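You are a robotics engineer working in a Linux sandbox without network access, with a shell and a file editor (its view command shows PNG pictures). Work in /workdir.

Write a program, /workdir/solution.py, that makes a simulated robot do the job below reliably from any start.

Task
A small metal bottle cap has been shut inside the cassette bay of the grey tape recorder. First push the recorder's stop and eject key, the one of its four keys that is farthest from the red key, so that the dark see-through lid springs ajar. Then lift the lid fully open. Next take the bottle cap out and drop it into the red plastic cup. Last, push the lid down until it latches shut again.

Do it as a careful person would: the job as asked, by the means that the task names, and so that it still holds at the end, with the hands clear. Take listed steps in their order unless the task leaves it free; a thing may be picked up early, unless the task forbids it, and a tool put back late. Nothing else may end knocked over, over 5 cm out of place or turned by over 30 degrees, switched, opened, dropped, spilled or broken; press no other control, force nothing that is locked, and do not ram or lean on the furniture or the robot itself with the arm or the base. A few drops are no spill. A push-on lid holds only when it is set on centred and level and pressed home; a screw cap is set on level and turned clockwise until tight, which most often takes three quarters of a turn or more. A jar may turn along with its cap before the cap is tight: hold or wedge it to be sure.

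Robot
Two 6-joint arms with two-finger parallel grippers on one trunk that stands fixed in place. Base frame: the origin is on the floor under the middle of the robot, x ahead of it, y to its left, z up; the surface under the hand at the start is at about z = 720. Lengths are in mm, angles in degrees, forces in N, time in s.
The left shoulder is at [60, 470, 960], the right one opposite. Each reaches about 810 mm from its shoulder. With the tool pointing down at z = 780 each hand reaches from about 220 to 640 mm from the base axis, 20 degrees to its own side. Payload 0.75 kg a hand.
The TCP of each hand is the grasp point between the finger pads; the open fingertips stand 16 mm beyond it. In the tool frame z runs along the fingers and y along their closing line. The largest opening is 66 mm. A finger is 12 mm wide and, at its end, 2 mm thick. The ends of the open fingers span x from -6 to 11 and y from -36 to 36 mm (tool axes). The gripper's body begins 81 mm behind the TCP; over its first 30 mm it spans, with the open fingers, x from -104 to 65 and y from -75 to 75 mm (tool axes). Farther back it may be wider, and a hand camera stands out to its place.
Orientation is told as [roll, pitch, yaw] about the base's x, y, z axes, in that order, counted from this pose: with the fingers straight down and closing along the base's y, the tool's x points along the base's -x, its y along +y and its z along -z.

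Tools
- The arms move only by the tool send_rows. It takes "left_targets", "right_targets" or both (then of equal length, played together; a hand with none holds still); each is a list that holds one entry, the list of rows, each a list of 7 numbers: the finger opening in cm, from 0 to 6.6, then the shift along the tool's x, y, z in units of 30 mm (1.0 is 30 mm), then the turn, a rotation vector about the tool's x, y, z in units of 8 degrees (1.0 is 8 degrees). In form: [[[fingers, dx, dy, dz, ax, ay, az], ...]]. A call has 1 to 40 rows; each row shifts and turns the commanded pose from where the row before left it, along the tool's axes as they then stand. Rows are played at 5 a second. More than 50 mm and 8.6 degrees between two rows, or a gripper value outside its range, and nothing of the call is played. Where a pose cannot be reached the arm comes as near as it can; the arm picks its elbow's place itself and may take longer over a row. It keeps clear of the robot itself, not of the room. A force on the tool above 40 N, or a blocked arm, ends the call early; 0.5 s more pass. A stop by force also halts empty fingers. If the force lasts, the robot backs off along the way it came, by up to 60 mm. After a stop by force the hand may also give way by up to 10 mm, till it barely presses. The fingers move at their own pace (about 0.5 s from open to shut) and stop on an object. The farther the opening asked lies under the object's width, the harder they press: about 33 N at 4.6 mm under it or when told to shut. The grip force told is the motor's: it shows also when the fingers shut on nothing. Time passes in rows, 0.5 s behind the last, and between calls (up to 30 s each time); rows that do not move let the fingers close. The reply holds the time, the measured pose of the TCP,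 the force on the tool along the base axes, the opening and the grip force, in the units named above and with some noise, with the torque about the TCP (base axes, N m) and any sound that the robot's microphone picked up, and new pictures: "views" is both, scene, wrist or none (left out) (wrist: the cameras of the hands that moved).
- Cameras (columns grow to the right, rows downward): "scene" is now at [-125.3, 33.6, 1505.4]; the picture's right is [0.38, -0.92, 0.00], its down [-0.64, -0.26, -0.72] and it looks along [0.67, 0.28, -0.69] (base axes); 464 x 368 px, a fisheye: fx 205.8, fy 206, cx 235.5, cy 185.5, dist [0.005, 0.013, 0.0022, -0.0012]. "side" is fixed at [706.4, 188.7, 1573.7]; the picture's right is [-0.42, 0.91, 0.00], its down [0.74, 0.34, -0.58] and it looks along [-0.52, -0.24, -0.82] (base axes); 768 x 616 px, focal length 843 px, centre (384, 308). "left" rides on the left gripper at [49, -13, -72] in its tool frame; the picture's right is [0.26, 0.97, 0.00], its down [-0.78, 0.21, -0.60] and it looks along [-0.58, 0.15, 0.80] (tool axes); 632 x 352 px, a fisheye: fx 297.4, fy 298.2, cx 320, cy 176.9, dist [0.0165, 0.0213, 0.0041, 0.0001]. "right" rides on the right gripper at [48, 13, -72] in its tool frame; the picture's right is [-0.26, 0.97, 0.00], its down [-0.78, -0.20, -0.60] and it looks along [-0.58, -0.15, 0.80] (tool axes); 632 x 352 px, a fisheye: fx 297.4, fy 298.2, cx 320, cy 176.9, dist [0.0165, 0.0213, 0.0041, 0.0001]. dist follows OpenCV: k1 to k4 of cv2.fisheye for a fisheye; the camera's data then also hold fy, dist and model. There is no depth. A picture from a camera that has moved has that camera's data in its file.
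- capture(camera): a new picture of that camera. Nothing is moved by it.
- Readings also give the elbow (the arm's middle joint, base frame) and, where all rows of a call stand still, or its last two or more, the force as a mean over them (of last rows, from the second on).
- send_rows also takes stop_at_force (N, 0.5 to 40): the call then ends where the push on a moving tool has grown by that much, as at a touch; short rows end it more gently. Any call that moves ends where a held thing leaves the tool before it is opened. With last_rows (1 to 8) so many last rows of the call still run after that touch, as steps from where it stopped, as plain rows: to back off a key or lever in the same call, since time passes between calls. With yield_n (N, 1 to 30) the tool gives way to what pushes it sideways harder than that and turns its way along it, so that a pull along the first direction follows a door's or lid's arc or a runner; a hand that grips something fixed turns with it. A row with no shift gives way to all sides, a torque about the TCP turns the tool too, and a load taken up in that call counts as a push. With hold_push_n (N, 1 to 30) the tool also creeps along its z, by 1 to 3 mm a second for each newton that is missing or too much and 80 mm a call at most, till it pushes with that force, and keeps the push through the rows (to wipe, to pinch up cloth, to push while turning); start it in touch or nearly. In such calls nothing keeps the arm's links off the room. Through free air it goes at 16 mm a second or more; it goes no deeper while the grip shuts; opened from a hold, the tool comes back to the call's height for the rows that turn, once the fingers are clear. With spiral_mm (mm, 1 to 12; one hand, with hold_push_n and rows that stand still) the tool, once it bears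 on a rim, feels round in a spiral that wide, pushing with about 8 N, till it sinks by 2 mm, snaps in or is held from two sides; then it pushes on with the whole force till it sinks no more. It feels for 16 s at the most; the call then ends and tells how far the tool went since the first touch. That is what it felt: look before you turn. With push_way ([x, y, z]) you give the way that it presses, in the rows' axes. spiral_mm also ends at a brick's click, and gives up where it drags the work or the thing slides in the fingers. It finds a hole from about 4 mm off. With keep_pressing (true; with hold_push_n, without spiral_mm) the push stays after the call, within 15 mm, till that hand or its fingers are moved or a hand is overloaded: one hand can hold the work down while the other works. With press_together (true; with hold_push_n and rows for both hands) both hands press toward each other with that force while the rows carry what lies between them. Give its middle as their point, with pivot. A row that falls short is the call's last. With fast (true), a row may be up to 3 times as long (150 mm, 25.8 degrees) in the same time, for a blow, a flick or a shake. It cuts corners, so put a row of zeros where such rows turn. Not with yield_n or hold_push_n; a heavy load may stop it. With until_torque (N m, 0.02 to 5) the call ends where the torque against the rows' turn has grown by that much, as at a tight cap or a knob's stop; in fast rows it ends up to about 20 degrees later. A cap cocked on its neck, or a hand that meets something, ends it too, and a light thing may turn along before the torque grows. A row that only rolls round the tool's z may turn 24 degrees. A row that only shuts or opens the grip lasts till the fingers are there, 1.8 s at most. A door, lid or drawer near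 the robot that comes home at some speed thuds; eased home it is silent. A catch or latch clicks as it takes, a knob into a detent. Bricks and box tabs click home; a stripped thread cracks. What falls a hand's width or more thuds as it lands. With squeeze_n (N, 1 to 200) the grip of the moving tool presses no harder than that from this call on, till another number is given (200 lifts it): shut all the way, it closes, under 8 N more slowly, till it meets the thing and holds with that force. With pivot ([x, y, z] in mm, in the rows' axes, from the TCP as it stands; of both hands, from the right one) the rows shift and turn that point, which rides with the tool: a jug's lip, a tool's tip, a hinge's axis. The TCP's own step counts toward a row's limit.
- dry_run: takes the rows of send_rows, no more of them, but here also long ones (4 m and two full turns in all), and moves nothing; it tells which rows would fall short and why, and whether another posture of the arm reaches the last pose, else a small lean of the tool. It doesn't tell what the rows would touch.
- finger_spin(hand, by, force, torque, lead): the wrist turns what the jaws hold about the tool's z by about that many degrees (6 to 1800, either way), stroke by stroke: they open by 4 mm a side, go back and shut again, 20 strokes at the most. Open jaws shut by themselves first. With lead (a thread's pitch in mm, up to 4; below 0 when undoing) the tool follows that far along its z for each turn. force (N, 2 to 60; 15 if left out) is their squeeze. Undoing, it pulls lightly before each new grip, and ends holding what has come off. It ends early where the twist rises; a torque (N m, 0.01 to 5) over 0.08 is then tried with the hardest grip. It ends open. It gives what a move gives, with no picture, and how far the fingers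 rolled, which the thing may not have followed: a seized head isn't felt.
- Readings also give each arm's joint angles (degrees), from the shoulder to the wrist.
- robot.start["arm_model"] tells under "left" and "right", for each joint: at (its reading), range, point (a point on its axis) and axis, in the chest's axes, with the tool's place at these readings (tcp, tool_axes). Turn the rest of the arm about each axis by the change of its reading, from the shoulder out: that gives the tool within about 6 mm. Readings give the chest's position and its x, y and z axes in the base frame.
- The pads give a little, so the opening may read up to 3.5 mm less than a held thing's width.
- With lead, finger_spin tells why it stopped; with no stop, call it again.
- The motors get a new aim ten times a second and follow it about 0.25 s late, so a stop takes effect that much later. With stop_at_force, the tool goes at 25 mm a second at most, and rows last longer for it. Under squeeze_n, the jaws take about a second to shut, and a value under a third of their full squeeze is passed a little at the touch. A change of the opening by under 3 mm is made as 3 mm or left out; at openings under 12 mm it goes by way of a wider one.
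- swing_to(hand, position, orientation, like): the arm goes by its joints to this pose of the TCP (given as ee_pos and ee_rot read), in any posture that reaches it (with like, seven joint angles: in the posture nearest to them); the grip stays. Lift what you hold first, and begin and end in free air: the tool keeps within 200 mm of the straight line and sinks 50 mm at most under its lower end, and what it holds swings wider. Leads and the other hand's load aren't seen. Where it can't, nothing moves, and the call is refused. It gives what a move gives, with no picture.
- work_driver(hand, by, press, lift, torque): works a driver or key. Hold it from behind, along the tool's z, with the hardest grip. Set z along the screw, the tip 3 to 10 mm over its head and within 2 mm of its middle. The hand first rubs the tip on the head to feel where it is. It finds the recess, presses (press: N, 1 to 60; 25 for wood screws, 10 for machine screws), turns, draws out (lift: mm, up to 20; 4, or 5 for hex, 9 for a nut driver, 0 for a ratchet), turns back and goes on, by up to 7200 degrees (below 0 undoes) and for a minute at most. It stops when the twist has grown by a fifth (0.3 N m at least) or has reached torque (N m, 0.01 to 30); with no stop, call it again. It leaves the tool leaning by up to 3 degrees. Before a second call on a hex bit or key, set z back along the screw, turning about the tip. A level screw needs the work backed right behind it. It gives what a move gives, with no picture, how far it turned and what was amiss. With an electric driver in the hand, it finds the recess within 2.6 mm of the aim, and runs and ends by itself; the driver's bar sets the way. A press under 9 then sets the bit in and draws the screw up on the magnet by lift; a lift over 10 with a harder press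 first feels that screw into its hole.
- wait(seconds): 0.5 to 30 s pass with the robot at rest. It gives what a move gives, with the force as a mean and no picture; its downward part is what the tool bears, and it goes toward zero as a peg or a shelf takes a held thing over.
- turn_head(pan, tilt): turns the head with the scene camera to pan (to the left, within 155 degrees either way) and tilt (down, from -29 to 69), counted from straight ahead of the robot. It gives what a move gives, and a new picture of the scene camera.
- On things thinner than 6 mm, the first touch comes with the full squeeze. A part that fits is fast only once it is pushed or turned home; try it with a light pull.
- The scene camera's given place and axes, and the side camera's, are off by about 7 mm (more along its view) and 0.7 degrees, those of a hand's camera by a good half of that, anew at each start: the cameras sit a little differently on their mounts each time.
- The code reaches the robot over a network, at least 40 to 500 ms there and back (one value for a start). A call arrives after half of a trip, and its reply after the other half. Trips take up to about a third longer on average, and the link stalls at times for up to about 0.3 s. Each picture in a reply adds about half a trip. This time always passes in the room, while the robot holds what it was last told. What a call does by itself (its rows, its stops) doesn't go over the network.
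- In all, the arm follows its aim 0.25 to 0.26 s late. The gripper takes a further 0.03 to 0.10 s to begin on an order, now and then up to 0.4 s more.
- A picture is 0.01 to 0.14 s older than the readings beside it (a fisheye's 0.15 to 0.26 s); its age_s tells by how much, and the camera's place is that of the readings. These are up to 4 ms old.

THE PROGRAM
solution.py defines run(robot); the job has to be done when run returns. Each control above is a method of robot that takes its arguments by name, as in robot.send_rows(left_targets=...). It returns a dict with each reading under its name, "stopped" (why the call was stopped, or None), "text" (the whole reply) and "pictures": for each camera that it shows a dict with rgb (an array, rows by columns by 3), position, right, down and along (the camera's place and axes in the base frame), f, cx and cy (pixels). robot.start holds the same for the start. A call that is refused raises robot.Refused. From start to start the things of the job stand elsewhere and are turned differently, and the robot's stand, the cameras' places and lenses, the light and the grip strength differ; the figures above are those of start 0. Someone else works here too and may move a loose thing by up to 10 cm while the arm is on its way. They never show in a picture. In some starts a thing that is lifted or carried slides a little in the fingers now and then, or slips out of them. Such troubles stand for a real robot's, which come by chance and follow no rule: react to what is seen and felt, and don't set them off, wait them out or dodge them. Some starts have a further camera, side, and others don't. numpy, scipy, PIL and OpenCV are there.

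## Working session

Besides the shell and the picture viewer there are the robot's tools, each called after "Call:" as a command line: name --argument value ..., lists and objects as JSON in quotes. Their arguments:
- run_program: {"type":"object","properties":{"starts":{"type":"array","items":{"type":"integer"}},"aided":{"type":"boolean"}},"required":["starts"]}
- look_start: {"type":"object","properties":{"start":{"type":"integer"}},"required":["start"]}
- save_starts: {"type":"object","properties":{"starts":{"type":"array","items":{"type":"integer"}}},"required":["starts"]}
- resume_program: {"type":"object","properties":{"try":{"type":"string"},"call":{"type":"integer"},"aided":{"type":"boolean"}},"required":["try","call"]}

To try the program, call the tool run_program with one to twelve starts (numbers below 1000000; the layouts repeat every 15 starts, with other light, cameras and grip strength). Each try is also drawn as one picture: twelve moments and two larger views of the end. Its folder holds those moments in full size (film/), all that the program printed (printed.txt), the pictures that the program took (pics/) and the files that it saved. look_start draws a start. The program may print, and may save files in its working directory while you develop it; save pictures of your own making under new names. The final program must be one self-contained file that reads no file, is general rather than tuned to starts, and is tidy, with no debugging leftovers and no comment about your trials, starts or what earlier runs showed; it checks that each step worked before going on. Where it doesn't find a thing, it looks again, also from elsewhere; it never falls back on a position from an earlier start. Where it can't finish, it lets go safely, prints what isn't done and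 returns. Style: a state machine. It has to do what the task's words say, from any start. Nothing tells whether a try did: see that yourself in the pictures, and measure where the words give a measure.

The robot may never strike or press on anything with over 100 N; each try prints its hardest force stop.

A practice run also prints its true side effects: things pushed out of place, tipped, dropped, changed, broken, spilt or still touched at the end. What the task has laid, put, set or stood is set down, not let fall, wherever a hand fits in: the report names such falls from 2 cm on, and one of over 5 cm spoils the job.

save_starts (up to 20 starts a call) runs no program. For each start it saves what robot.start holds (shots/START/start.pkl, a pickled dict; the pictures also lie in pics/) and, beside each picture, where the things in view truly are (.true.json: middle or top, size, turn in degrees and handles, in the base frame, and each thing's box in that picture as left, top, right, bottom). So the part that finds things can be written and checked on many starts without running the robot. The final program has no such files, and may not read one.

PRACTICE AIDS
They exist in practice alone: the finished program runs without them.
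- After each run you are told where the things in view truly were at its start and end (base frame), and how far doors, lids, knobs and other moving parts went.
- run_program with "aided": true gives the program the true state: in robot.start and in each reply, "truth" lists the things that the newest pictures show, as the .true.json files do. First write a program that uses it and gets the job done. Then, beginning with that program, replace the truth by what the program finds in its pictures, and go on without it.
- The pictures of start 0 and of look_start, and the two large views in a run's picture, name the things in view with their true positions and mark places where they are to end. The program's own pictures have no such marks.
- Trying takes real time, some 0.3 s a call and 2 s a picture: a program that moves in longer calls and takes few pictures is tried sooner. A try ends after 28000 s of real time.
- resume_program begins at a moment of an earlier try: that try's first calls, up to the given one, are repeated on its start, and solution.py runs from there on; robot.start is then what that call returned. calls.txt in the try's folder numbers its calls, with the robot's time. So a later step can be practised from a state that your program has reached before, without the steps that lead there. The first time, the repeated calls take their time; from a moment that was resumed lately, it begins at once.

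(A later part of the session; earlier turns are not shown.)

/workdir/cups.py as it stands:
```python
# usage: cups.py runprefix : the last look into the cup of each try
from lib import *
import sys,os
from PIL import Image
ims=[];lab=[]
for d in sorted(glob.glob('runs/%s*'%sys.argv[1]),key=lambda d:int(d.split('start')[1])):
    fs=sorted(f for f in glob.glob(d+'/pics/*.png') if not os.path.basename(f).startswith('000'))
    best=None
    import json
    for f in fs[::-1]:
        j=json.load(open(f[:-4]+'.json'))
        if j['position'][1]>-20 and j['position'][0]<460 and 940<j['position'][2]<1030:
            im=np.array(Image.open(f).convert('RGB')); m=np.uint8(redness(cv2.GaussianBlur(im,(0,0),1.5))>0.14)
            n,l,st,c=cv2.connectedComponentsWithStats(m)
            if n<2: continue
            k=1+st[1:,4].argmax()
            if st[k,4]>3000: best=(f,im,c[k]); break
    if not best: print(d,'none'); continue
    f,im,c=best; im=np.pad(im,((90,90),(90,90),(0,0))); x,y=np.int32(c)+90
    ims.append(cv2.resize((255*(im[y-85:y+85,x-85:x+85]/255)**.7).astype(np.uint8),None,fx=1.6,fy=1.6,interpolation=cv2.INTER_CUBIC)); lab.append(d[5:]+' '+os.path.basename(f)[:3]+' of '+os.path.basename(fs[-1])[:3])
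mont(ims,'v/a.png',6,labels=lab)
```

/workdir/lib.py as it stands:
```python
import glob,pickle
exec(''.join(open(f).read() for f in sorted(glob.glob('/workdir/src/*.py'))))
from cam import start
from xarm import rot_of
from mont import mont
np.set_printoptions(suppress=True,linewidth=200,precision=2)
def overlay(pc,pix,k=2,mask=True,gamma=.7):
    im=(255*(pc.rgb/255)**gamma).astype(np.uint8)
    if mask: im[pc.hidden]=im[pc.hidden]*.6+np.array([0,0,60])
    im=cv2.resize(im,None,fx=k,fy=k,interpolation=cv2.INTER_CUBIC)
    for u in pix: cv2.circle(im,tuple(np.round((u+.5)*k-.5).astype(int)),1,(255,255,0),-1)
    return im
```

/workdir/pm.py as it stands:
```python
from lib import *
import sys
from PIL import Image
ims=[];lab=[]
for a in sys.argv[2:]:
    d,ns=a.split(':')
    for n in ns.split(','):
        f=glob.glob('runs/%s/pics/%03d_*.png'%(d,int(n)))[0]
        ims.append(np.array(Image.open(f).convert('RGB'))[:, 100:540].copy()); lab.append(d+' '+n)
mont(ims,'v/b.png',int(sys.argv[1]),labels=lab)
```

View /workdir/v/b.png

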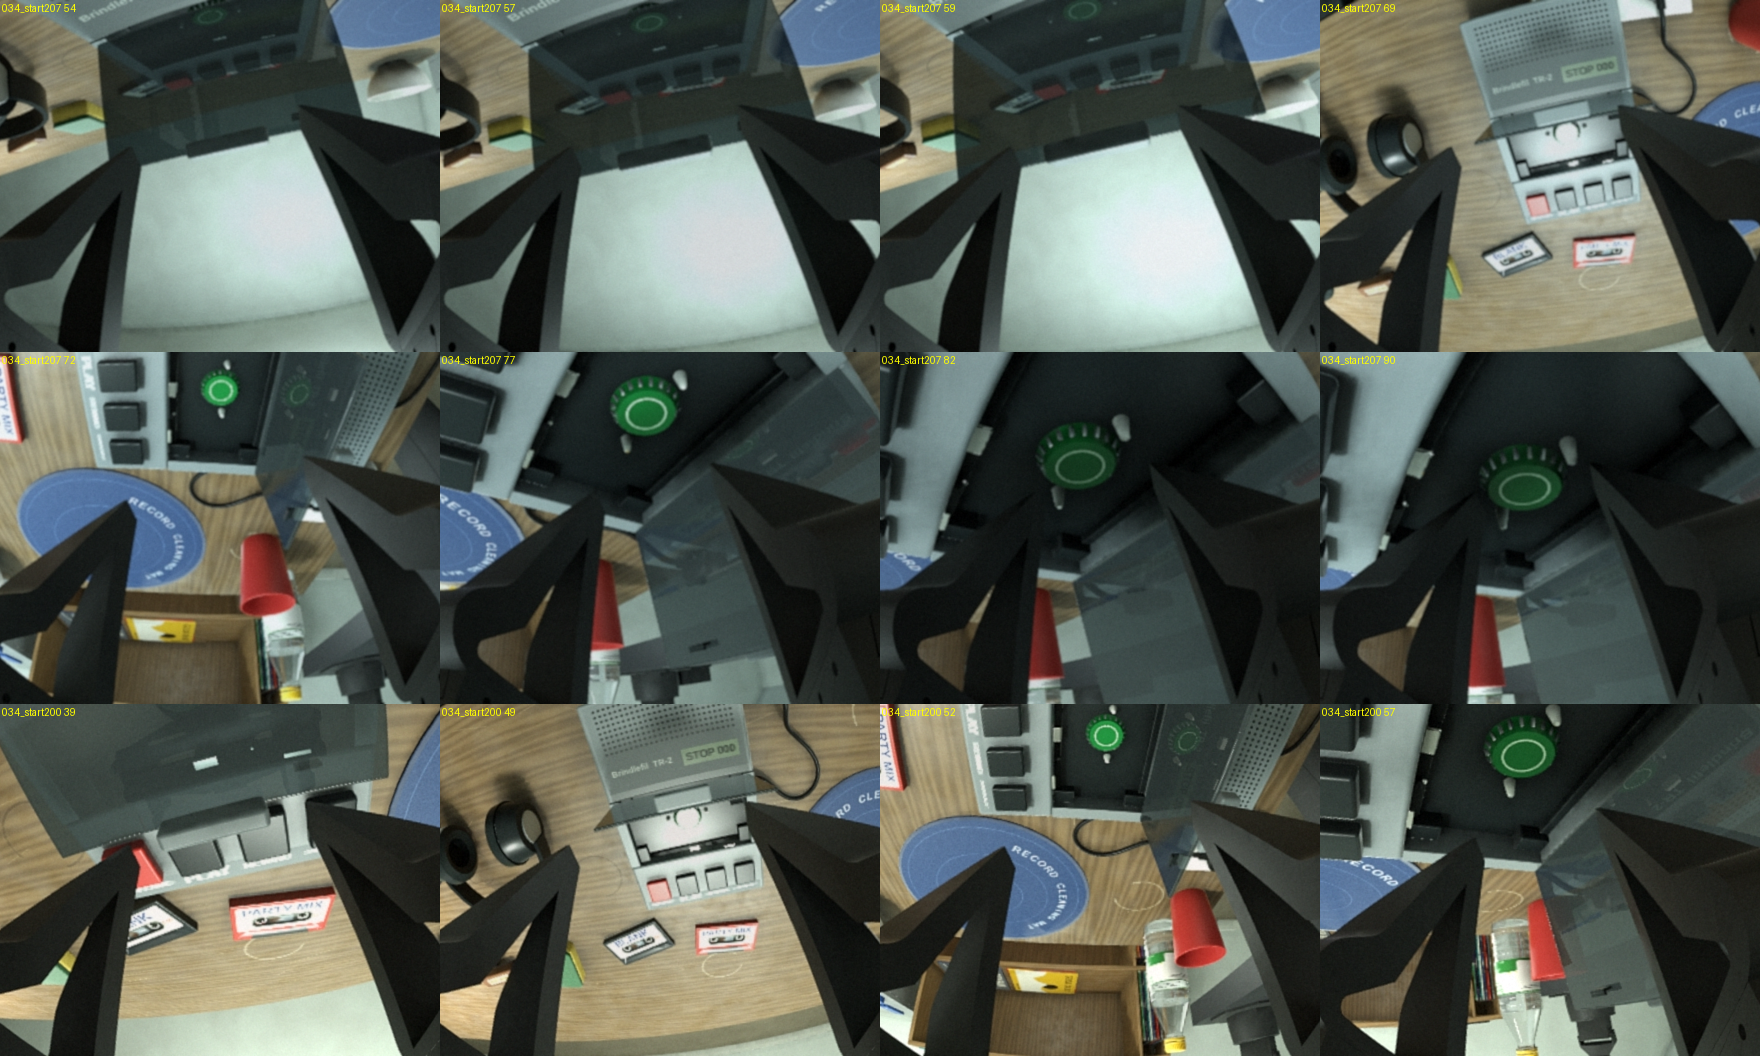

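```bash
cd /workdir && python3 pm.py 4 034_start210:74,85,87,90,95,99,105,114
```

```text
(no output)
```

View /workdir/v/b.png

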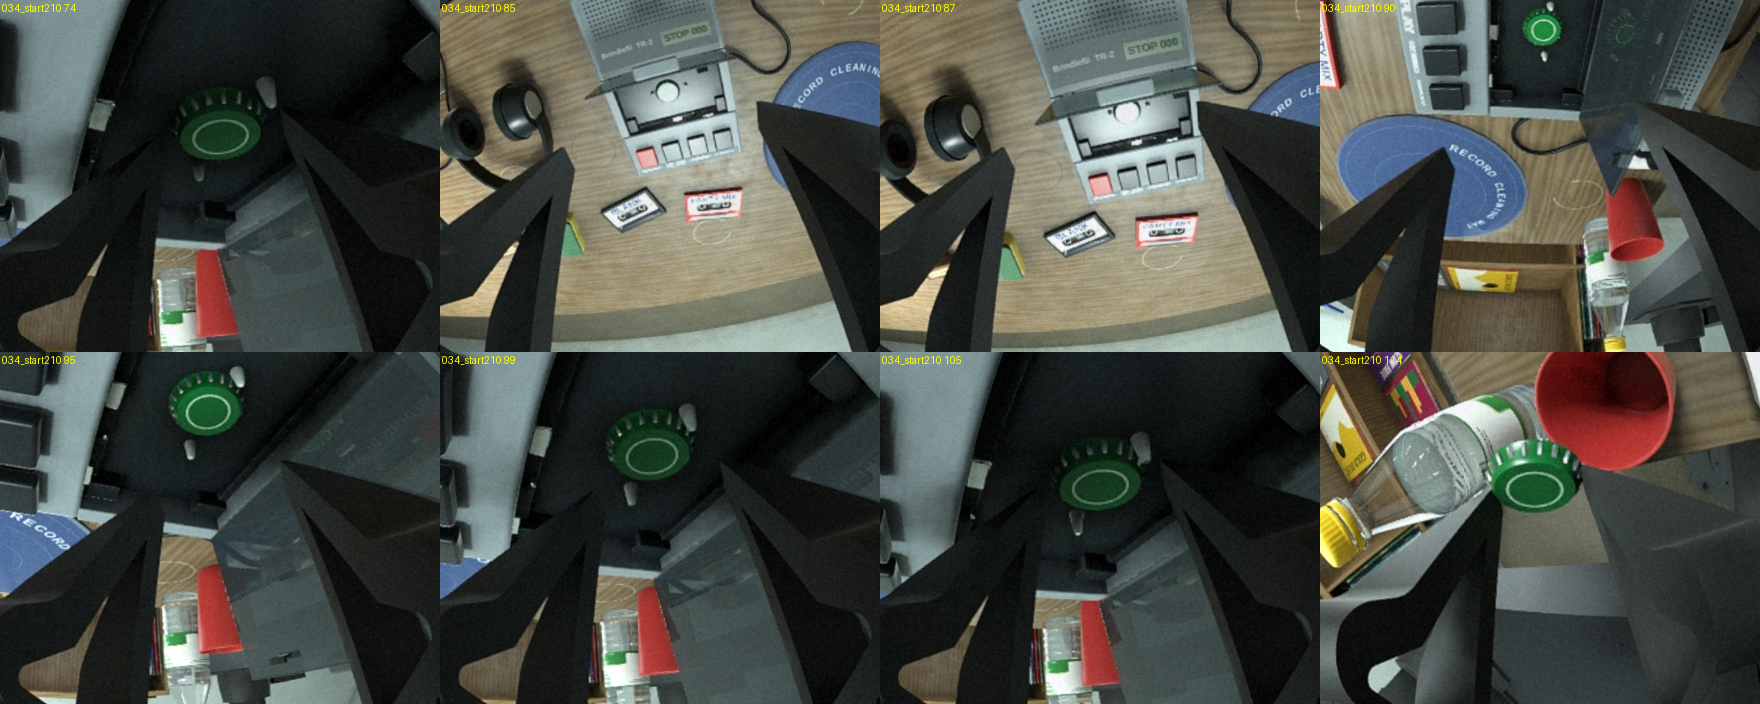

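Call:
run_program --starts '[212,213,214,315,316,317,318,319,320,321,322,323]'

```text
start 212: the program ran to its end; ended at 211 s after 83 calls; force stops 0; side effects: none; picture: runs/035_start212/film.png
truly, at the start (base frame, mm): tape stop and eject button middle [532.0, -79.0, 777.0], slid to -0.0 (shut 0.0, open 4.0); cassette lid middle [466.0, -130.0, 775.0], turned to -0.0 degrees (shut 0.0, open 100.0); plastic cup middle [363.0, 100.0, 770.0], turned 1.0 degrees; lid middle [320.0, 220.0, 930.0], turned 90.0 degrees; headphones middle [466.0, -385.0, 758.0], turned -90.0 degrees; water bottle middle [320.0, 220.0, 826.0], turned 90.0 degrees; tape record button middle [532.0, -181.0, 777.0], slid to -0.0 (shut 0.0, open 4.0); recorder plug middle [310.0, -10.0, 754.0], turned 90.0 degrees; tape play button middle [532.0, -147.0, 777.0], slid to -0.0 (shut 0.0, open 4.0); flight case plug middle [310.0, -500.0, 754.0], turned 90.0 degrees; tape recorder middle [440.0, -130.0, 746.0], turned 90.0 degrees; tape rewind button middle [532.0, -113.0, 777.0], slid to -0.0 (shut 0.0, open 4.0); recorder cord middle [426.0, 2.0, 733.0]; flight case cord middle [428.0, -567.0, 735.0]; sponge middle [680.0, -400.0, 736.0]; cassette middle [665.0, -250.0, 725.0], turned 107.0 degrees
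truly, at the end (base frame, mm): tape stop and eject button middle [532.0, -79.0, 777.0], slid to -0.0 (shut 0.0, open 4.0); cassette lid middle [466.0, -130.0, 775.0], turned to -0.0 degrees (shut 0.0, open 100.0); plastic cup middle [363.0, 100.0, 770.0], turned 1.0 degrees; lid middle [320.0, 220.0, 930.0], turned 90.0 degrees; tape play button middle [532.0, -147.0, 777.0], slid to -0.0 (shut 0.0, open 4.0); tape rewind button middle [532.0, -113.0, 777.0], slid to -0.0 (shut 0.0, open 4.0); tape record button middle [532.0, -181.0, 777.0], slid to -0.0 (shut 0.0, open 4.0); tape recorder middle [440.0, -130.0, 746.0], turned 90.0 degrees; recorder plug middle [310.0, -10.0, 754.0], turned 90.0 degrees; recorder cord middle [426.0, 2.0, 733.0]; water bottle middle [320.0, 220.0, 826.0], turned 90.0 degrees; headphones middle [466.0, -385.0, 758.0], turned -90.0 degrees; cassette middle [690.0, -110.0, 725.0], turned 81.0 degrees; cassette middle [665.0, -250.0, 725.0], turned 107.0 degrees; record cleaning mat middle [600.0, 135.0, 721.0], turned 90.0 degrees; sponge middle [680.0, -400.0, 736.0]
truly, parts that move: tape stop and eject button slides from 0 (shut) to 4 (open) mm: -0 at the start, -0 to 4 on the way, -0 at the end; cassette lid turns from 0 (shut) to 100 (open) degrees: -0 at the start, -0 to 100 on the way, -0 at the end; tape record button slides from 0 (shut) to 4 (open) mm: -0 at the start, -0 to -0 on the way, -0 at the end; tape play button slides from 0 (shut) to 4 (open) mm: -0 at the start, -0 to -0 on the way, -0 at the end; tape rewind button slides from 0 (shut) to 4 (open) mm: -0 at the start, -0 to -0 on the way, -0 at the end
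Done: the cap is in the cup and the lid is latched.

start 213: the program ran to its end; ended at 184 s after 78 calls; force stops 0; side effects: none; picture: runs/035_start213/film.png
truly, at the start (base frame, mm): tape stop and eject button middle [582.0, -79.0, 777.0], slid to -0.0 (shut 0.0, open 4.0); cassette lid middle [516.0, -130.0, 775.0], turned to -0.0 degrees (shut 0.0, open 100.0); plastic cup middle [435.0, 133.0, 770.0], turned -88.0 degrees; lid middle [370.0, 220.0, 930.0], turned 90.0 degrees; water bottle middle [370.0, 220.0, 826.0], turned 90.0 degrees; recorder plug middle [360.0, -10.0, 754.0], turned 90.0 degrees; tape recorder middle [490.0, -130.0, 746.0], turned 90.0 degrees; recorder cord middle [476.0, 2.0, 733.0]; tape play button middle [582.0, -147.0, 777.0], slid to -0.0 (shut 0.0, open 4.0); tape record button middle [582.0, -181.0, 777.0], slid to -0.0 (shut 0.0, open 4.0); tape rewind button middle [582.0, -113.0, 777.0], slid to -0.0 (shut 0.0, open 4.0); headphones middle [516.0, -385.0, 758.0], turned -90.0 degrees
truly, at the end (base frame, mm): tape stop and eject button middle [581.0, -79.0, 777.0], slid to -0.0 (shut 0.0, open 4.0); cassette lid middle [515.0, -130.0, 775.0], turned to 0.6 degrees (shut 0.0, open 100.0); plastic cup middle [435.0, 133.0, 770.0], turned -87.0 degrees; lid middle [370.0, 220.0, 930.0], turned 90.0 degrees; tape rewind button middle [581.0, -113.0, 777.0], slid to -0.0 (shut 0.0, open 4.0); tape play button middle [581.0, -147.0, 777.0], slid to -0.0 (shut 0.0, open 4.0); tape record button middle [581.0, -181.0, 777.0], slid to -0.0 (shut 0.0, open 4.0); tape recorder middle [489.0, -130.0, 746.0], turned 90.0 degrees; recorder plug middle [360.0, -10.0, 754.0], turned 90.0 degrees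; recorder cord middle [475.0, 2.0, 733.0]; water bottle middle [370.0, 220.0, 826.0], turned 90.0 degrees; headphones middle [516.0, -385.0, 758.0], turned -90.0 degrees; cassette middle [740.0, -110.0, 725.0], turned 81.0 degrees; cassette middle [715.0, -250.0, 725.0], turned 107.0 degrees; record cleaning mat middle [650.0, 135.0, 721.0], turned 90.0 degrees; sponge middle [730.0, -400.0, 736.0]
truly, parts that move: tape stop and eject button slides from 0 (shut) to 4 (open) mm: -0 at the start, -0 to 2.5 on the way, -0 at the end; cassette lid turns from 0 (shut) to 100 (open) degrees: -0 at the start, -0 to 100 on the way, 0.6 at the end; tape play button slides from 0 (shut) to 4 (open) mm: -0 at the start, -0 to -0 on the way, -0 at the end; tape record button slides from 0 (shut) to 4 (open) mm: -0 at the start, -0 to -0 on the way, -0 at the end; tape rewind button slides from 0 (shut) to 4 (open) mm: -0 at the start, -0 to -0 on the way, -0 at the end
Done: the cap is in the cup and the lid is latched.

start 214: the program ran to its end; ended at 197 s after 72 calls; force stops 0; side effects: none; picture: runs/035_start214/film.png
truly, at the start (base frame, mm): tape stop and eject button middle [532.0, -79.0, 777.0], slid to -0.0 (shut 0.0, open 4.0); cassette lid middle [466.0, -130.0, 775.0], turned to -0.0 degrees (shut 0.0, open 100.0); plastic cup middle [377.0, 128.0, 770.0], turned 108.0 degrees; lid middle [320.0, 220.0, 930.0], turned 90.0 degrees; water bottle middle [320.0, 220.0, 826.0], turned 90.0 degrees; recorder plug middle [310.0, -10.0, 754.0], turned 90.0 degrees; recorder cord middle [426.0, 2.0, 733.0]; tape recorder middle [440.0, -130.0, 746.0], turned 90.0 degrees; tape play button middle [532.0, -147.0, 777.0], slid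 to -0.0 (shut 0.0, open 4.0); tape record button middle [532.0, -181.0, 777.0], slid to -0.0 (shut 0.0, open 4.0); tape rewind button middle [532.0, -113.0, 777.0], slid to -0.0 (shut 0.0, open 4.0); headphones middle [466.0, -385.0, 758.0], turned -90.0 degrees
truly, at the end (base frame, mm): tape stop and eject button middle [532.0, -79.0, 777.0], slid to -0.0 (shut 0.0, open 4.0); cassette lid middle [466.0, -130.0, 775.0], turned to -0.0 degrees (shut 0.0, open 100.0); plastic cup middle [376.0, 126.0, 770.0], turned 108.0 degrees; lid middle [320.0, 220.0, 930.0], turned 90.0 degrees; tape rewind button middle [532.0, -113.0, 777.0], slid to -0.0 (shut 0.0, open 4.0); tape play button middle [532.0, -147.0, 777.0], slid to -0.0 (shut 0.0, open 4.0); tape record button middle [532.0, -181.0, 777.0], slid to -0.0 (shut 0.0, open 4.0); tape recorder middle [440.0, -130.0, 746.0], turned 90.0 degrees; recorder plug middle [310.0, -10.0, 754.0], turned 90.0 degrees; recorder cord middle [426.0, 2.0, 733.0]; water bottle middle [320.0, 220.0, 826.0], turned 90.0 degrees; headphones middle [466.0, -385.0, 758.0], turned -90.0 degrees; cassette middle [690.0, -110.0, 725.0], turned 81.0 degrees; cassette middle [665.0, -250.0, 725.0], turned 107.0 degrees; record cleaning mat middle [600.0, 135.0, 721.0], turned 90.0 degrees; sponge middle [680.0, -400.0, 736.0]
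truly, parts that move: tape stop and eject button slides from 0 (shut) to 4 (open) mm: -0 at the start, -0 to 3.4 on the way, -0 at the end; cassette lid turns from 0 (shut) to 100 (open) degrees: -0 at the start, -0 to 100 on the way, -0 at the end; tape play button slides from 0 (shut) to 4 (open) mm: -0 at the start, -0 to -0 on the way, -0 at the end; tape record button slides from 0 (shut) to 4 (open) mm: -0 at the start, -0 to -0 on the way, -0 at the end; tape rewind button slides from 0 (shut) to 4 (open) mm: -0 at the start, -0 to -0 on the way, -0 at the end
Done: the cap is in the cup and the lid is latched.

start 315: the program ran to its end; ended at 201 s after 74 calls; force stops 0; side effects: none; picture: runs/035_start315/film.png
truly, at the start (base frame, mm): tape stop and eject button middle [532.0, -79.0, 777.0], slid to -0.0 (shut 0.0, open 4.0); cassette lid middle [466.0, -130.0, 775.0], turned to -0.0 degrees (shut 0.0, open 100.0); plastic cup middle [311.0, 112.0, 770.0], turned 136.0 degrees; lid middle [320.0, 220.0, 930.0], turned 90.0 degrees; recorder plug middle [310.0, -10.0, 754.0], turned 90.0 degrees; water bottle middle [320.0, 220.0, 826.0], turned 90.0 degrees; recorder cord middle [426.0, 2.0, 733.0]; tape recorder middle [440.0, -130.0, 746.0], turned 90.0 degrees; tape record button middle [532.0, -181.0, 777.0], slid to -0.0 (shut 0.0, open 4.0); tape play button middle [532.0, -147.0, 777.0], slid to -0.0 (shut 0.0, open 4.0); tape rewind button middle [532.0, -113.0, 777.0], slid to -0.0 (shut 0.0, open 4.0); headphones middle [466.0, -385.0, 758.0], turned -90.0 degrees
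truly, at the end (base frame, mm): tape stop and eject button middle [532.0, -79.0, 777.0], slid to -0.0 (shut 0.0, open 4.0); cassette lid middle [466.0, -130.0, 775.0], turned to -0.0 degrees (shut 0.0, open 100.0); plastic cup middle [311.0, 112.0, 770.0], turned 136.0 degrees; lid middle [320.0, 220.0, 930.0], turned 90.0 degrees; tape rewind button middle [532.0, -113.0, 777.0], slid to -0.0 (shut 0.0, open 4.0); tape play button middle [532.0, -147.0, 777.0], slid to -0.0 (shut 0.0, open 4.0); tape record button middle [532.0, -181.0, 777.0], slid to -0.0 (shut 0.0, open 4.0); tape recorder middle [440.0, -130.0, 746.0], turned 90.0 degrees; recorder plug middle [310.0, -10.0, 754.0], turned 90.0 degrees; recorder cord middle [425.0, 2.0, 733.0]; water bottle middle [320.0, 220.0, 826.0], turned 90.0 degrees; headphones middle [466.0, -385.0, 758.0], turned -90.0 degrees; cassette middle [690.0, -110.0, 725.0], turned 81.0 degrees; cassette middle [665.0, -250.0, 725.0], turned 107.0 degrees; record cleaning mat middle [600.0, 135.0, 721.0], turned 90.0 degrees; sponge middle [680.0, -400.0, 736.0]
truly, parts that move: tape stop and eject button slides from 0 (shut) to 4 (open) mm: -0 at the start, -0 to 4 on the way, -0 at the end; cassette lid turns from 0 (shut) to 100 (open) degrees: -0 at the start, -0 to 100 on the way, -0 at the end; tape record button slides from 0 (shut) to 4 (open) mm: -0 at the start, -0 to -0 on the way, -0 at the end; tape play button slides from 0 (shut) to 4 (open) mm: -0 at the start, -0 to -0 on the way, -0 at the end; tape rewind button slides from 0 (shut) to 4 (open) mm: -0 at the start, -0 to -0 on the way, -0 at the end
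Done: the cap is in the cup and the lid is latched.

start 316: the program ran to its end; ended at 198 s after 76 calls; force stops 0; side effects: none; picture: runs/035_start316/film.png
truly, at the start (base frame, mm): tape stop and eject button middle [582.0, -129.0, 777.0], slid to -0.0 (shut 0.0, open 4.0); cassette lid middle [516.0, -180.0, 775.0], turned to -0.0 degrees (shut 0.0, open 100.0); plastic cup middle [321.0, 56.0, 770.0], turned -172.0 degrees; lid middle [370.0, 170.0, 930.0], turned 90.0 degrees; water bottle middle [370.0, 170.0, 826.0], turned 90.0 degrees; recorder plug middle [360.0, -60.0, 754.0], turned 90.0 degrees; tape recorder middle [490.0, -180.0, 746.0], turned 90.0 degrees; tape record button middle [582.0, -231.0, 777.0], slid to -0.0 (shut 0.0, open 4.0); tape play button middle [582.0, -197.0, 777.0], slid to -0.0 (shut 0.0, open 4.0); tape rewind button middle [582.0, -163.0, 777.0], slid to -0.0 (shut 0.0, open 4.0); headphones middle [516.0, -435.0, 758.0], turned -90.0 degrees; recorder cord middle [476.0, -48.0, 733.0]; flight case plug middle [360.0, -550.0, 754.0], turned 90.0 degrees
truly, at the end (base frame, mm): tape stop and eject button middle [581.0, -130.0, 777.0], slid to -0.0 (shut 0.0, open 4.0); cassette lid middle [515.0, -180.0, 775.0], turned to -0.0 degrees (shut 0.0, open 100.0); plastic cup middle [321.0, 56.0, 770.0], turned -172.0 degrees; tape rewind button middle [581.0, -164.0, 777.0], slid to -0.0 (shut 0.0, open 4.0); tape play button middle [580.0, -198.0, 777.0], slid to -0.0 (shut 0.0, open 4.0); tape record button middle [580.0, -232.0, 777.0], slid to -0.0 (shut 0.0, open 4.0); tape recorder middle [488.0, -180.0, 746.0], turned 90.0 degrees; lid middle [370.0, 170.0, 930.0], turned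 90.0 degrees; recorder plug middle [360.0, -60.0, 754.0], turned 90.0 degrees; recorder cord middle [475.0, -48.0, 733.0]; headphones middle [516.0, -435.0, 758.0], turned -90.0 degrees; water bottle middle [370.0, 170.0, 826.0], turned 90.0 degrees; cassette middle [740.0, -160.0, 725.0], turned 81.0 degrees; cassette middle [715.0, -300.0, 725.0], turned 107.0 degrees; record cleaning mat middle [650.0, 85.0, 721.0], turned 90.0 degrees; sponge middle [730.0, -450.0, 736.0]
truly, parts that move: tape stop and eject button slides from 0 (shut) to 4 (open) mm: -0 at the start, -0 to 4 on the way, -0 at the end; cassette lid turns from 0 (shut) to 100 (open) degrees: -0 at the start, -0 to 100 on the way, -0 at the end; tape record button slides from 0 (shut) to 4 (open) mm: -0 at the start, -0 to -0 on the way, -0 at the end; tape play button slides from 0 (shut) to 4 (open) mm: -0 at the start, -0 to -0 on the way, -0 at the end; tape rewind button slides from 0 (shut) to 4 (open) mm: -0 at the start, -0 to -0 on the way, -0 at the end
Done: the cap is in the cup and the lid is latched.

start 317: the program ran to its end; ended at 178 s after 73 calls; force stops 0; side effects: none; picture: runs/035_start317/film.png
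truly, at the start (base frame, mm): tape stop and eject button middle [532.0, -79.0, 777.0], slid to -0.0 (shut 0.0, open 4.0); cassette lid middle [466.0, -130.0, 775.0], turned to -0.0 degrees (shut 0.0, open 100.0); plastic cup middle [363.0, 100.0, 770.0], turned 1.0 degrees; lid middle [320.0, 220.0, 930.0], turned 90.0 degrees; water bottle middle [320.0, 220.0, 826.0], turned 90.0 degrees; tape record button middle [532.0, -181.0, 777.0], slid to -0.0 (shut 0.0, open 4.0); recorder plug middle [310.0, -10.0, 754.0], turned 90.0 degrees; tape play button middle [532.0, -147.0, 777.0], slid to -0.0 (shut 0.0, open 4.0); tape recorder middle [440.0, -130.0, 746.0], turned 90.0 degrees; headphones middle [466.0, -385.0, 758.0], turned -90.0 degrees; tape rewind button middle [532.0, -113.0, 777.0], slid to -0.0 (shut 0.0, open 4.0); recorder cord middle [426.0, 2.0, 733.0]; flight case plug middle [310.0, -500.0, 754.0], turned 90.0 degrees; cassette middle [665.0, -250.0, 725.0], turned 107.0 degrees; record cleaning mat middle [600.0, 135.0, 721.0], turned 90.0 degrees; sponge middle [680.0, -400.0, 736.0]
truly, at the end (base frame, mm): tape stop and eject button middle [532.0, -79.0, 777.0], slid to -0.0 (shut 0.0, open 4.0); cassette lid middle [466.0, -130.0, 775.0], turned to -0.0 degrees (shut 0.0, open 100.0); plastic cup middle [363.0, 100.0, 770.0], turned 1.0 degrees; lid middle [320.0, 220.0, 930.0], turned 90.0 degrees; tape rewind button middle [532.0, -113.0, 777.0], slid to -0.0 (shut 0.0, open 4.0); tape play button middle [532.0, -147.0, 777.0], slid to -0.0 (shut 0.0, open 4.0); tape record button middle [532.0, -181.0, 777.0], slid to -0.0 (shut 0.0, open 4.0); tape recorder middle [440.0, -130.0, 746.0], turned 90.0 degrees; recorder plug middle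 [310.0, -10.0, 754.0], turned 90.0 degrees; recorder cord middle [426.0, 2.0, 733.0]; water bottle middle [320.0, 220.0, 826.0], turned 90.0 degrees; headphones middle [466.0, -385.0, 758.0], turned -90.0 degrees; cassette middle [690.0, -110.0, 725.0], turned 81.0 degrees; cassette middle [665.0, -250.0, 725.0], turned 107.0 degrees; record cleaning mat middle [600.0, 135.0, 721.0], turned 90.0 degrees; sponge middle [680.0, -400.0, 736.0]
truly, parts that move: tape stop and eject button slides from 0 (shut) to 4 (open) mm: -0 at the start, -0 to 4 on the way, -0 at the end; cassette lid turns from 0 (shut) to 100 (open) degrees: -0 at the start, -0 to 100 on the way, -0 at the end; tape record button slides from 0 (shut) to 4 (open) mm: -0 at the start, -0 to -0 on the way, -0 at the end; tape play button slides from 0 (shut) to 4 (open) mm: -0 at the start, -0 to -0 on the way, -0 at the end; tape rewind button slides from 0 (shut) to 4 (open) mm: -0 at the start, -0 to -0 on the way, -0 at the end
Done: the cap is in the cup and the lid is latched.

start 318: the program ran to its end; ended at 194 s after 74 calls; force stops 0; side effects: none; picture: runs/035_start318/film.png
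truly, at the start (base frame, mm): tape stop and eject button middle [582.0, -79.0, 777.0], slid to -0.0 (shut 0.0, open 4.0); cassette lid middle [516.0, -130.0, 775.0], turned to -0.0 degrees (shut 0.0, open 100.0); plastic cup middle [435.0, 133.0, 770.0], turned -88.0 degrees; lid middle [370.0, 220.0, 930.0], turned 90.0 degrees; water bottle middle [370.0, 220.0, 826.0], turned 90.0 degrees; recorder plug middle [360.0, -10.0, 754.0], turned 90.0 degrees; tape recorder middle [490.0, -130.0, 746.0], turned 90.0 degrees; recorder cord middle [476.0, 2.0, 733.0]; tape play button middle [582.0, -147.0, 777.0], slid to -0.0 (shut 0.0, open 4.0); tape record button middle [582.0, -181.0, 777.0], slid to -0.0 (shut 0.0, open 4.0); tape rewind button middle [582.0, -113.0, 777.0], slid to -0.0 (shut 0.0, open 4.0); headphones middle [516.0, -385.0, 758.0], turned -90.0 degrees
truly, at the end (base frame, mm): tape stop and eject button middle [582.0, -79.0, 777.0], slid to -0.0 (shut 0.0, open 4.0); cassette lid middle [516.0, -130.0, 775.0], turned to -0.0 degrees (shut 0.0, open 100.0); plastic cup middle [435.0, 133.0, 770.0], turned -88.0 degrees; lid middle [370.0, 220.0, 930.0], turned 90.0 degrees; tape rewind button middle [582.0, -113.0, 777.0], slid to -0.0 (shut 0.0, open 4.0); tape play button middle [582.0, -147.0, 777.0], slid to -0.0 (shut 0.0, open 4.0); tape record button middle [582.0, -181.0, 777.0], slid to -0.0 (shut 0.0, open 4.0); tape recorder middle [490.0, -130.0, 746.0], turned 90.0 degrees; recorder plug middle [360.0, -10.0, 754.0], turned 90.0 degrees; recorder cord middle [475.0, 2.0, 733.0]; water bottle middle [370.0, 220.0, 826.0], turned 90.0 degrees; headphones middle [516.0, -385.0, 758.0], turned -90.0 degrees; cassette middle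 [740.0, -110.0, 725.0], turned 81.0 degrees; cassette middle [715.0, -250.0, 725.0], turned 107.0 degrees; record cleaning mat middle [650.0, 135.0, 721.0], turned 90.0 degrees; sponge middle [730.0, -400.0, 736.0]
truly, parts that move: tape stop and eject button slides from 0 (shut) to 4 (open) mm: -0 at the start, -0 to 4 on the way, -0 at the end; cassette lid turns from 0 (shut) to 100 (open) degrees: -0 at the start, -0 to 100 on the way, -0 at the end; tape play button slides from 0 (shut) to 4 (open) mm: -0 at the start, -0 to -0 on the way, -0 at the end; tape record button slides from 0 (shut) to 4 (open) mm: -0 at the start, -0 to -0 on the way, -0 at the end; tape rewind button slides from 0 (shut) to 4 (open) mm: -0 at the start, -0 to -0 on the way, -0 at the end
Done: the cap is in the cup and the lid is latched.

start 319: the program ran to its end; ended at 170 s after 73 calls; force stops 0; side effects: none; picture: runs/035_start319/film.png
truly, at the start (base frame, mm): tape stop and eject button middle [532.0, -79.0, 777.0], slid to -0.0 (shut 0.0, open 4.0); cassette lid middle [466.0, -130.0, 775.0], turned to -0.0 degrees (shut 0.0, open 100.0); plastic cup middle [377.0, 128.0, 770.0], turned 108.0 degrees; lid middle [320.0, 220.0, 930.0], turned 90.0 degrees; water bottle middle [320.0, 220.0, 826.0], turned 90.0 degrees; recorder plug middle [310.0, -10.0, 754.0], turned 90.0 degrees; tape recorder middle [440.0, -130.0, 746.0], turned 90.0 degrees; tape record button middle [532.0, -181.0, 777.0], slid to -0.0 (shut 0.0, open 4.0); tape play button middle [532.0, -147.0, 777.0], slid to -0.0 (shut 0.0, open 4.0); tape rewind button middle [532.0, -113.0, 777.0], slid to -0.0 (shut 0.0, open 4.0); recorder cord middle [426.0,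 2.0, 733.0]; headphones middle [466.0, -385.0, 758.0], turned -90.0 degrees
truly, at the end (base frame, mm): tape stop and eject button middle [532.0, -79.0, 777.0], slid to -0.0 (shut 0.0, open 4.0); cassette lid middle [466.0, -130.0, 775.0], turned to -0.0 degrees (shut 0.0, open 100.0); plastic cup middle [377.0, 128.0, 770.0], turned 108.0 degrees; lid middle [320.0, 220.0, 930.0], turned 90.0 degrees; tape play button middle [532.0, -147.0, 777.0], slid to -0.0 (shut 0.0, open 4.0); tape rewind button middle [532.0, -113.0, 777.0], slid to -0.0 (shut 0.0, open 4.0); tape record button middle [532.0, -181.0, 777.0], slid to -0.0 (shut 0.0, open 4.0); tape recorder middle [440.0, -130.0, 746.0], turned 90.0 degrees; recorder plug middle [310.0, -10.0, 754.0], turned 90.0 degrees; recorder cord middle [426.0, 2.0, 733.0]; water bottle middle [320.0, 220.0, 826.0], turned 90.0 degrees; headphones middle [466.0, -385.0, 758.0], turned -90.0 degrees; cassette middle [690.0, -110.0, 725.0], turned 81.0 degrees; cassette middle [665.0, -250.0, 725.0], turned 107.0 degrees; record cleaning mat middle [600.0, 135.0, 721.0], turned 90.0 degrees; sponge middle [680.0, -400.0, 736.0]
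truly, parts that move: tape stop and eject button slides from 0 (shut) to 4 (open) mm: -0 at the start, -0 to 3.6 on the way, -0 at the end; cassette lid turns from 0 (shut) to 100 (open) degrees: -0 at the start, -0 to 100 on the way, -0 at the end; tape record button slides from 0 (shut) to 4 (open) mm: -0 at the start, -0 to -0 on the way, -0 at the end; tape play button slides from 0 (shut) to 4 (open) mm: -0 at the start, -0 to -0 on the way, -0 at the end; tape rewind button slides from 0 (shut) to 4 (open) mm: -0 at the start, -0 to -0 on the way, -0 at the end
Done: the cap is in the cup and the lid is latched.

start 320: the program ran to its end; ended at 168 s after 72 calls; force stops 0; side effects: none; picture: runs/035_start320/film.png
truly, at the start (base frame, mm): tape stop and eject button middle [582.0, -79.0, 777.0], slid to -0.0 (shut 0.0, open 4.0); cassette lid middle [516.0, -130.0, 775.0], turned to -0.0 degrees (shut 0.0, open 100.0); plastic cup middle [348.0, 132.0, 770.0], turned 79.0 degrees; lid middle [370.0, 220.0, 930.0], turned 90.0 degrees; water bottle middle [370.0, 220.0, 826.0], turned 90.0 degrees; recorder plug middle [360.0, -10.0, 754.0], turned 90.0 degrees; recorder cord middle [476.0, 2.0, 733.0]; tape recorder middle [490.0, -130.0, 746.0], turned 90.0 degrees; tape rewind button middle [582.0, -113.0, 777.0], slid to -0.0 (shut 0.0, open 4.0); tape play button middle [582.0, -147.0, 777.0], slid to -0.0 (shut 0.0, open 4.0); record cleaning mat middle [650.0, 135.0, 721.0], turned 90.0 degrees; tape record button middle [582.0, -181.0, 777.0], slid to -0.0 (shut 0.0, open 4.0); headphones middle [516.0, -385.0, 758.0], turned -90.0 degrees
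truly, at the end (base frame, mm): tape stop and eject button middle [582.0, -79.0, 777.0], slid to -0.0 (shut 0.0, open 4.0); cassette lid middle [516.0, -130.0, 775.0], turned to -0.0 degrees (shut 0.0, open 100.0); plastic cup middle [348.0, 132.0, 770.0], turned 79.0 degrees; lid middle [370.0, 220.0, 930.0], turned 90.0 degrees; tape rewind button middle [582.0, -113.0, 777.0], slid to -0.0 (shut 0.0, open 4.0); tape play button middle [582.0, -147.0, 777.0], slid to -0.0 (shut 0.0, open 4.0); tape record button middle [582.0, -181.0, 777.0], slid to -0.0 (shut 0.0, open 4.0); tape recorder middle [490.0, -130.0, 746.0], turned 90.0 degrees; recorder plug middle [360.0, -10.0, 754.0], turned 90.0 degrees; recorder cord middle [476.0, 2.0, 733.0]; water bottle middle [370.0, 220.0, 826.0], turned 90.0 degrees; headphones middle [516.0, -385.0, 758.0], turned -90.0 degrees; cassette middle [740.0, -110.0, 725.0], turned 81.0 degrees; cassette middle [715.0, -250.0, 725.0], turned 107.0 degrees; record cleaning mat middle [650.0, 135.0, 721.0], turned 90.0 degrees; sponge middle [730.0, -400.0, 736.0]
truly, parts that move: tape stop and eject button slides from 0 (shut) to 4 (open) mm: -0 at the start, -0 to 3.2 on the way, -0 at the end; cassette lid turns from 0 (shut) to 100 (open) degrees: -0 at the start, -0 to 100 on the way, -0 at the end; tape rewind button slides from 0 (shut) to 4 (open) mm: -0 at the start, -0 to -0 on the way, -0 at the end; tape play button slides from 0 (shut) to 4 (open) mm: -0 at the start, -0 to -0 on the way, -0 at the end; tape record button slides from 0 (shut) to 4 (open) mm: -0 at the start, -0 to -0 on the way, -0 at the end
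Done: the cap is in the cup and the lid is latched.

start 321: the program ran to its end; ended at 181 s after 72 calls; force stops 0; side effects: none; picture: runs/035_start321/film.png
truly, at the start (base frame, mm): tape stop and eject button middle [582.0, -79.0, 777.0], slid to -0.0 (shut 0.0, open 4.0); cassette lid middle [516.0, -130.0, 775.0], turned to -0.0 degrees (shut 0.0, open 100.0); plastic cup middle [347.0, 119.0, 770.0], turned 109.0 degrees; lid middle [370.0, 220.0, 930.0], turned 90.0 degrees; recorder plug middle [360.0, -10.0, 754.0], turned 90.0 degrees; water bottle middle [370.0, 220.0, 826.0], turned 90.0 degrees; recorder cord middle [476.0, 3.0, 733.0]; tape recorder middle [490.0, -130.0, 746.0], turned 90.0 degrees; tape rewind button middle [582.0, -113.0, 777.0], slid to -0.0 (shut 0.0, open 4.0); tape play button middle [582.0, -147.0, 777.0], slid to -0.0 (shut 0.0, open 4.0); tape record button middle [582.0, -181.0, 777.0], slid to -0.0 (shut 0.0, open 4.0); record cleaning mat middle [650.0, 135.0, 721.0], turned 90.0 degrees; headphones middle [516.0, -385.0, 758.0], turned -90.0 degrees
truly, at the end (base frame, mm): tape stop and eject button middle [582.0, -79.0, 777.0], slid to -0.0 (shut 0.0, open 4.0); cassette lid middle [516.0, -130.0, 775.0], turned to -0.0 degrees (shut 0.0, open 100.0); plastic cup middle [347.0, 118.0, 770.0], turned 109.0 degrees; lid middle [370.0, 220.0, 930.0], turned 90.0 degrees; tape play button middle [582.0, -147.0, 777.0], slid to -0.0 (shut 0.0, open 4.0); tape rewind button middle [582.0, -113.0, 777.0], slid to -0.0 (shut 0.0, open 4.0); tape record button middle [582.0, -181.0, 777.0], slid to -0.0 (shut 0.0, open 4.0); tape recorder middle [490.0, -130.0, 746.0], turned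 90.0 degrees; recorder plug middle [360.0, -10.0, 754.0], turned 90.0 degrees; recorder cord middle [475.0, 2.0, 733.0]; water bottle middle [370.0, 220.0, 826.0], turned 90.0 degrees; headphones middle [516.0, -385.0, 758.0], turned -90.0 degrees; cassette middle [740.0, -110.0, 725.0], turned 81.0 degrees; cassette middle [715.0, -250.0, 725.0], turned 107.0 degrees; record cleaning mat middle [650.0, 135.0, 721.0], turned 90.0 degrees; sponge middle [730.0, -400.0, 736.0]
truly, parts that move: tape stop and eject button slides from 0 (shut) to 4 (open) mm: -0 at the start, -0 to 4 on the way, -0 at the end; cassette lid turns from 0 (shut) to 100 (open) degrees: -0 at the start, -0 to 100 on the way, -0 at the end; tape rewind button slides from 0 (shut) to 4 (open) mm: -0 at the start, -0 to -0 on the way, -0 at the end; tape play button slides from 0 (shut) to 4 (open) mm: -0 at the start, -0 to -0 on the way, -0 at the end; tape record button slides from 0 (shut) to 4 (open) mm: -0 at the start, -0 to -0 on the way, -0 at the end
Done: the cap is in the cup and the lid is latched.

start 322: the program ran to its end; ended at 169 s after 72 calls; force stops 0; side effects: none; picture: runs/035_start322/film.png
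truly, at the start (base frame, mm): tape stop and eject button middle [532.0, -129.0, 777.0], slid to -0.0 (shut 0.0, open 4.0); cassette lid middle [466.0, -180.0, 775.0], turned to -0.0 degrees (shut 0.0, open 100.0); plastic cup middle [299.0, 54.0, 770.0], turned 1.0 degrees; lid middle [320.0, 170.0, 930.0], turned 90.0 degrees; water bottle middle [320.0, 170.0, 826.0], turned 90.0 degrees; recorder plug middle [310.0, -60.0, 754.0], turned 90.0 degrees; recorder cord middle [426.0, -48.0, 733.0]; headphones middle [466.0, -435.0, 758.0], turned -90.0 degrees; tape recorder middle [440.0, -180.0, 746.0], turned 90.0 degrees; tape record button middle [532.0, -231.0, 777.0], slid to -0.0 (shut 0.0, open 4.0); tape rewind button middle [532.0, -163.0, 777.0], slid to -0.0 (shut 0.0, open 4.0); tape play button middle [532.0, -197.0, 777.0], slid to -0.0 (shut 0.0, open 4.0); flight case plug middle [310.0, -550.0, 754.0], turned 90.0 degrees
truly, at the end (base frame, mm): tape stop and eject button middle [532.0, -129.0, 777.0], slid to -0.0 (shut 0.0, open 4.0); cassette lid middle [466.0, -180.0, 775.0], turned to -0.0 degrees (shut 0.0, open 100.0); plastic cup middle [299.0, 54.0, 770.0], turned 1.0 degrees; tape play button middle [532.0, -197.0, 777.0], slid to -0.0 (shut 0.0, open 4.0); tape rewind button middle [532.0, -163.0, 777.0], slid to -0.0 (shut 0.0, open 4.0); tape record button middle [532.0, -231.0, 777.0], slid to -0.0 (shut 0.0, open 4.0); tape recorder middle [440.0, -180.0, 746.0], turned 90.0 degrees; lid middle [320.0, 170.0, 930.0], turned 90.0 degrees; recorder plug middle [310.0, -60.0, 754.0], turned 90.0 degrees; recorder cord middle [426.0, -48.0, 733.0]; headphones middle [466.0, -435.0, 758.0], turned -90.0 degrees; water bottle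 middle [320.0, 170.0, 826.0], turned 90.0 degrees; cassette middle [690.0, -160.0, 725.0], turned 81.0 degrees; cassette middle [665.0, -300.0, 725.0], turned 107.0 degrees; record cleaning mat middle [600.0, 85.0, 721.0], turned 90.0 degrees; sponge middle [680.0, -450.0, 736.0]
truly, parts that move: tape stop and eject button slides from 0 (shut) to 4 (open) mm: -0 at the start, -0 to 4 on the way, -0 at the end; cassette lid turns from 0 (shut) to 100 (open) degrees: -0 at the start, -0 to 100 on the way, -0 at the end; tape record button slides from 0 (shut) to 4 (open) mm: -0 at the start, -0 to -0 on the way, -0 at the end; tape rewind button slides from 0 (shut) to 4 (open) mm: -0 at the start, -0 to -0 on the way, -0 at the end; tape play button slides from 0 (shut) to 4 (open) mm: -0 at the start, -0 to -0 on the way, -0 at the end
Done: the cap is in the cup and the lid is latched.

start 323: the program ran to its end; ended at 166 s after 72 calls; force stops 0; side effects: none; picture: runs/035_start323/film.png
truly, at the start (base frame, mm): tape stop and eject button middle [532.0, -79.0, 777.0], slid to -0.0 (shut 0.0, open 4.0); cassette lid middle [466.0, -130.0, 775.0], turned to -0.0 degrees (shut 0.0, open 100.0); plastic cup middle [331.0, 91.0, 770.0], turned -102.0 degrees; lid middle [320.0, 220.0, 930.0], turned 90.0 degrees; recorder plug middle [310.0, -10.0, 754.0], turned 90.0 degrees; water bottle middle [320.0, 220.0, 826.0], turned 90.0 degrees; headphones middle [466.0, -385.0, 758.0], turned -90.0 degrees; tape record button middle [532.0, -181.0, 777.0], slid to -0.0 (shut 0.0, open 4.0); tape play button middle [532.0, -147.0, 777.0], slid to -0.0 (shut 0.0, open 4.0); tape recorder middle [440.0, -130.0, 746.0], turned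 90.0 degrees; tape rewind button middle [532.0, -113.0, 777.0], slid to -0.0 (shut 0.0, open 4.0); recorder cord middle [426.0, 2.0, 733.0]; flight case plug middle [310.0, -500.0, 754.0], turned 90.0 degrees; cassette middle [665.0, -250.0, 725.0], turned 107.0 degrees; flight case cord middle [428.0, -567.0, 735.0]; sponge middle [680.0, -400.0, 736.0]
truly, at the end (base frame, mm): tape stop and eject button middle [532.0, -79.0, 777.0], slid to -0.0 (shut 0.0, open 4.0); cassette lid middle [466.0, -130.0, 775.0], turned to -0.0 degrees (shut 0.0, open 100.0); plastic cup middle [331.0, 91.0, 770.0], turned -102.0 degrees; lid middle [320.0, 220.0, 930.0], turned 90.0 degrees; tape rewind button middle [532.0, -113.0, 777.0], slid to -0.0 (shut 0.0, open 4.0); tape play button middle [532.0, -147.0, 777.0], slid to -0.0 (shut 0.0, open 4.0); tape record button middle [532.0, -181.0, 777.0], slid to -0.0 (shut 0.0, open 4.0); tape recorder middle [440.0, -130.0, 746.0], turned 90.0 degrees; recorder plug middle [310.0, -10.0, 754.0], turned 90.0 degrees; recorder cord middle [426.0, 2.0, 733.0]; water bottle middle [320.0, 220.0, 826.0], turned 90.0 degrees; headphones middle [466.0, -385.0, 758.0], turned -90.0 degrees; cassette middle [690.0, -110.0, 725.0], turned 81.0 degrees; cassette middle [665.0, -250.0, 725.0], turned 107.0 degrees; record cleaning mat middle [600.0, 135.0, 721.0], turned 90.0 degrees; sponge middle [680.0, -400.0, 736.0]
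truly, parts that move: tape stop and eject button slides from 0 (shut) to 4 (open) mm: -0 at the start, -0 to 3.1 on the way, -0 at the end; cassette lid turns from 0 (shut) to 100 (open) degrees: -0 at the start, -0 to 98.2 on the way, -0 at the end; tape record button slides from 0 (shut) to 4 (open) mm: -0 at the start, -0 to -0 on the way, -0 at the end; tape play button slides from 0 (shut) to 4 (open) mm: -0 at the start, -0 to -0 on the way, -0 at the end; tape rewind button slides from 0 (shut) to 4 (open) mm: -0 at the start, -0 to -0 on the way, -0 at the end
Done: the cap is in the cup and the lid is latched.
```

```bash
cd /workdir && python3 cups.py 035_ ; md5sum solution.py final_v2.py runs/035_start323/solution.py
```

```text
f645a94c8bde1ed79ccb026824f26715  solution.py
f645a94c8bde1ed79ccb026824f26715  final_v2.py
f645a94c8bde1ed79ccb026824f26715  runs/035_start323/solution.py
```

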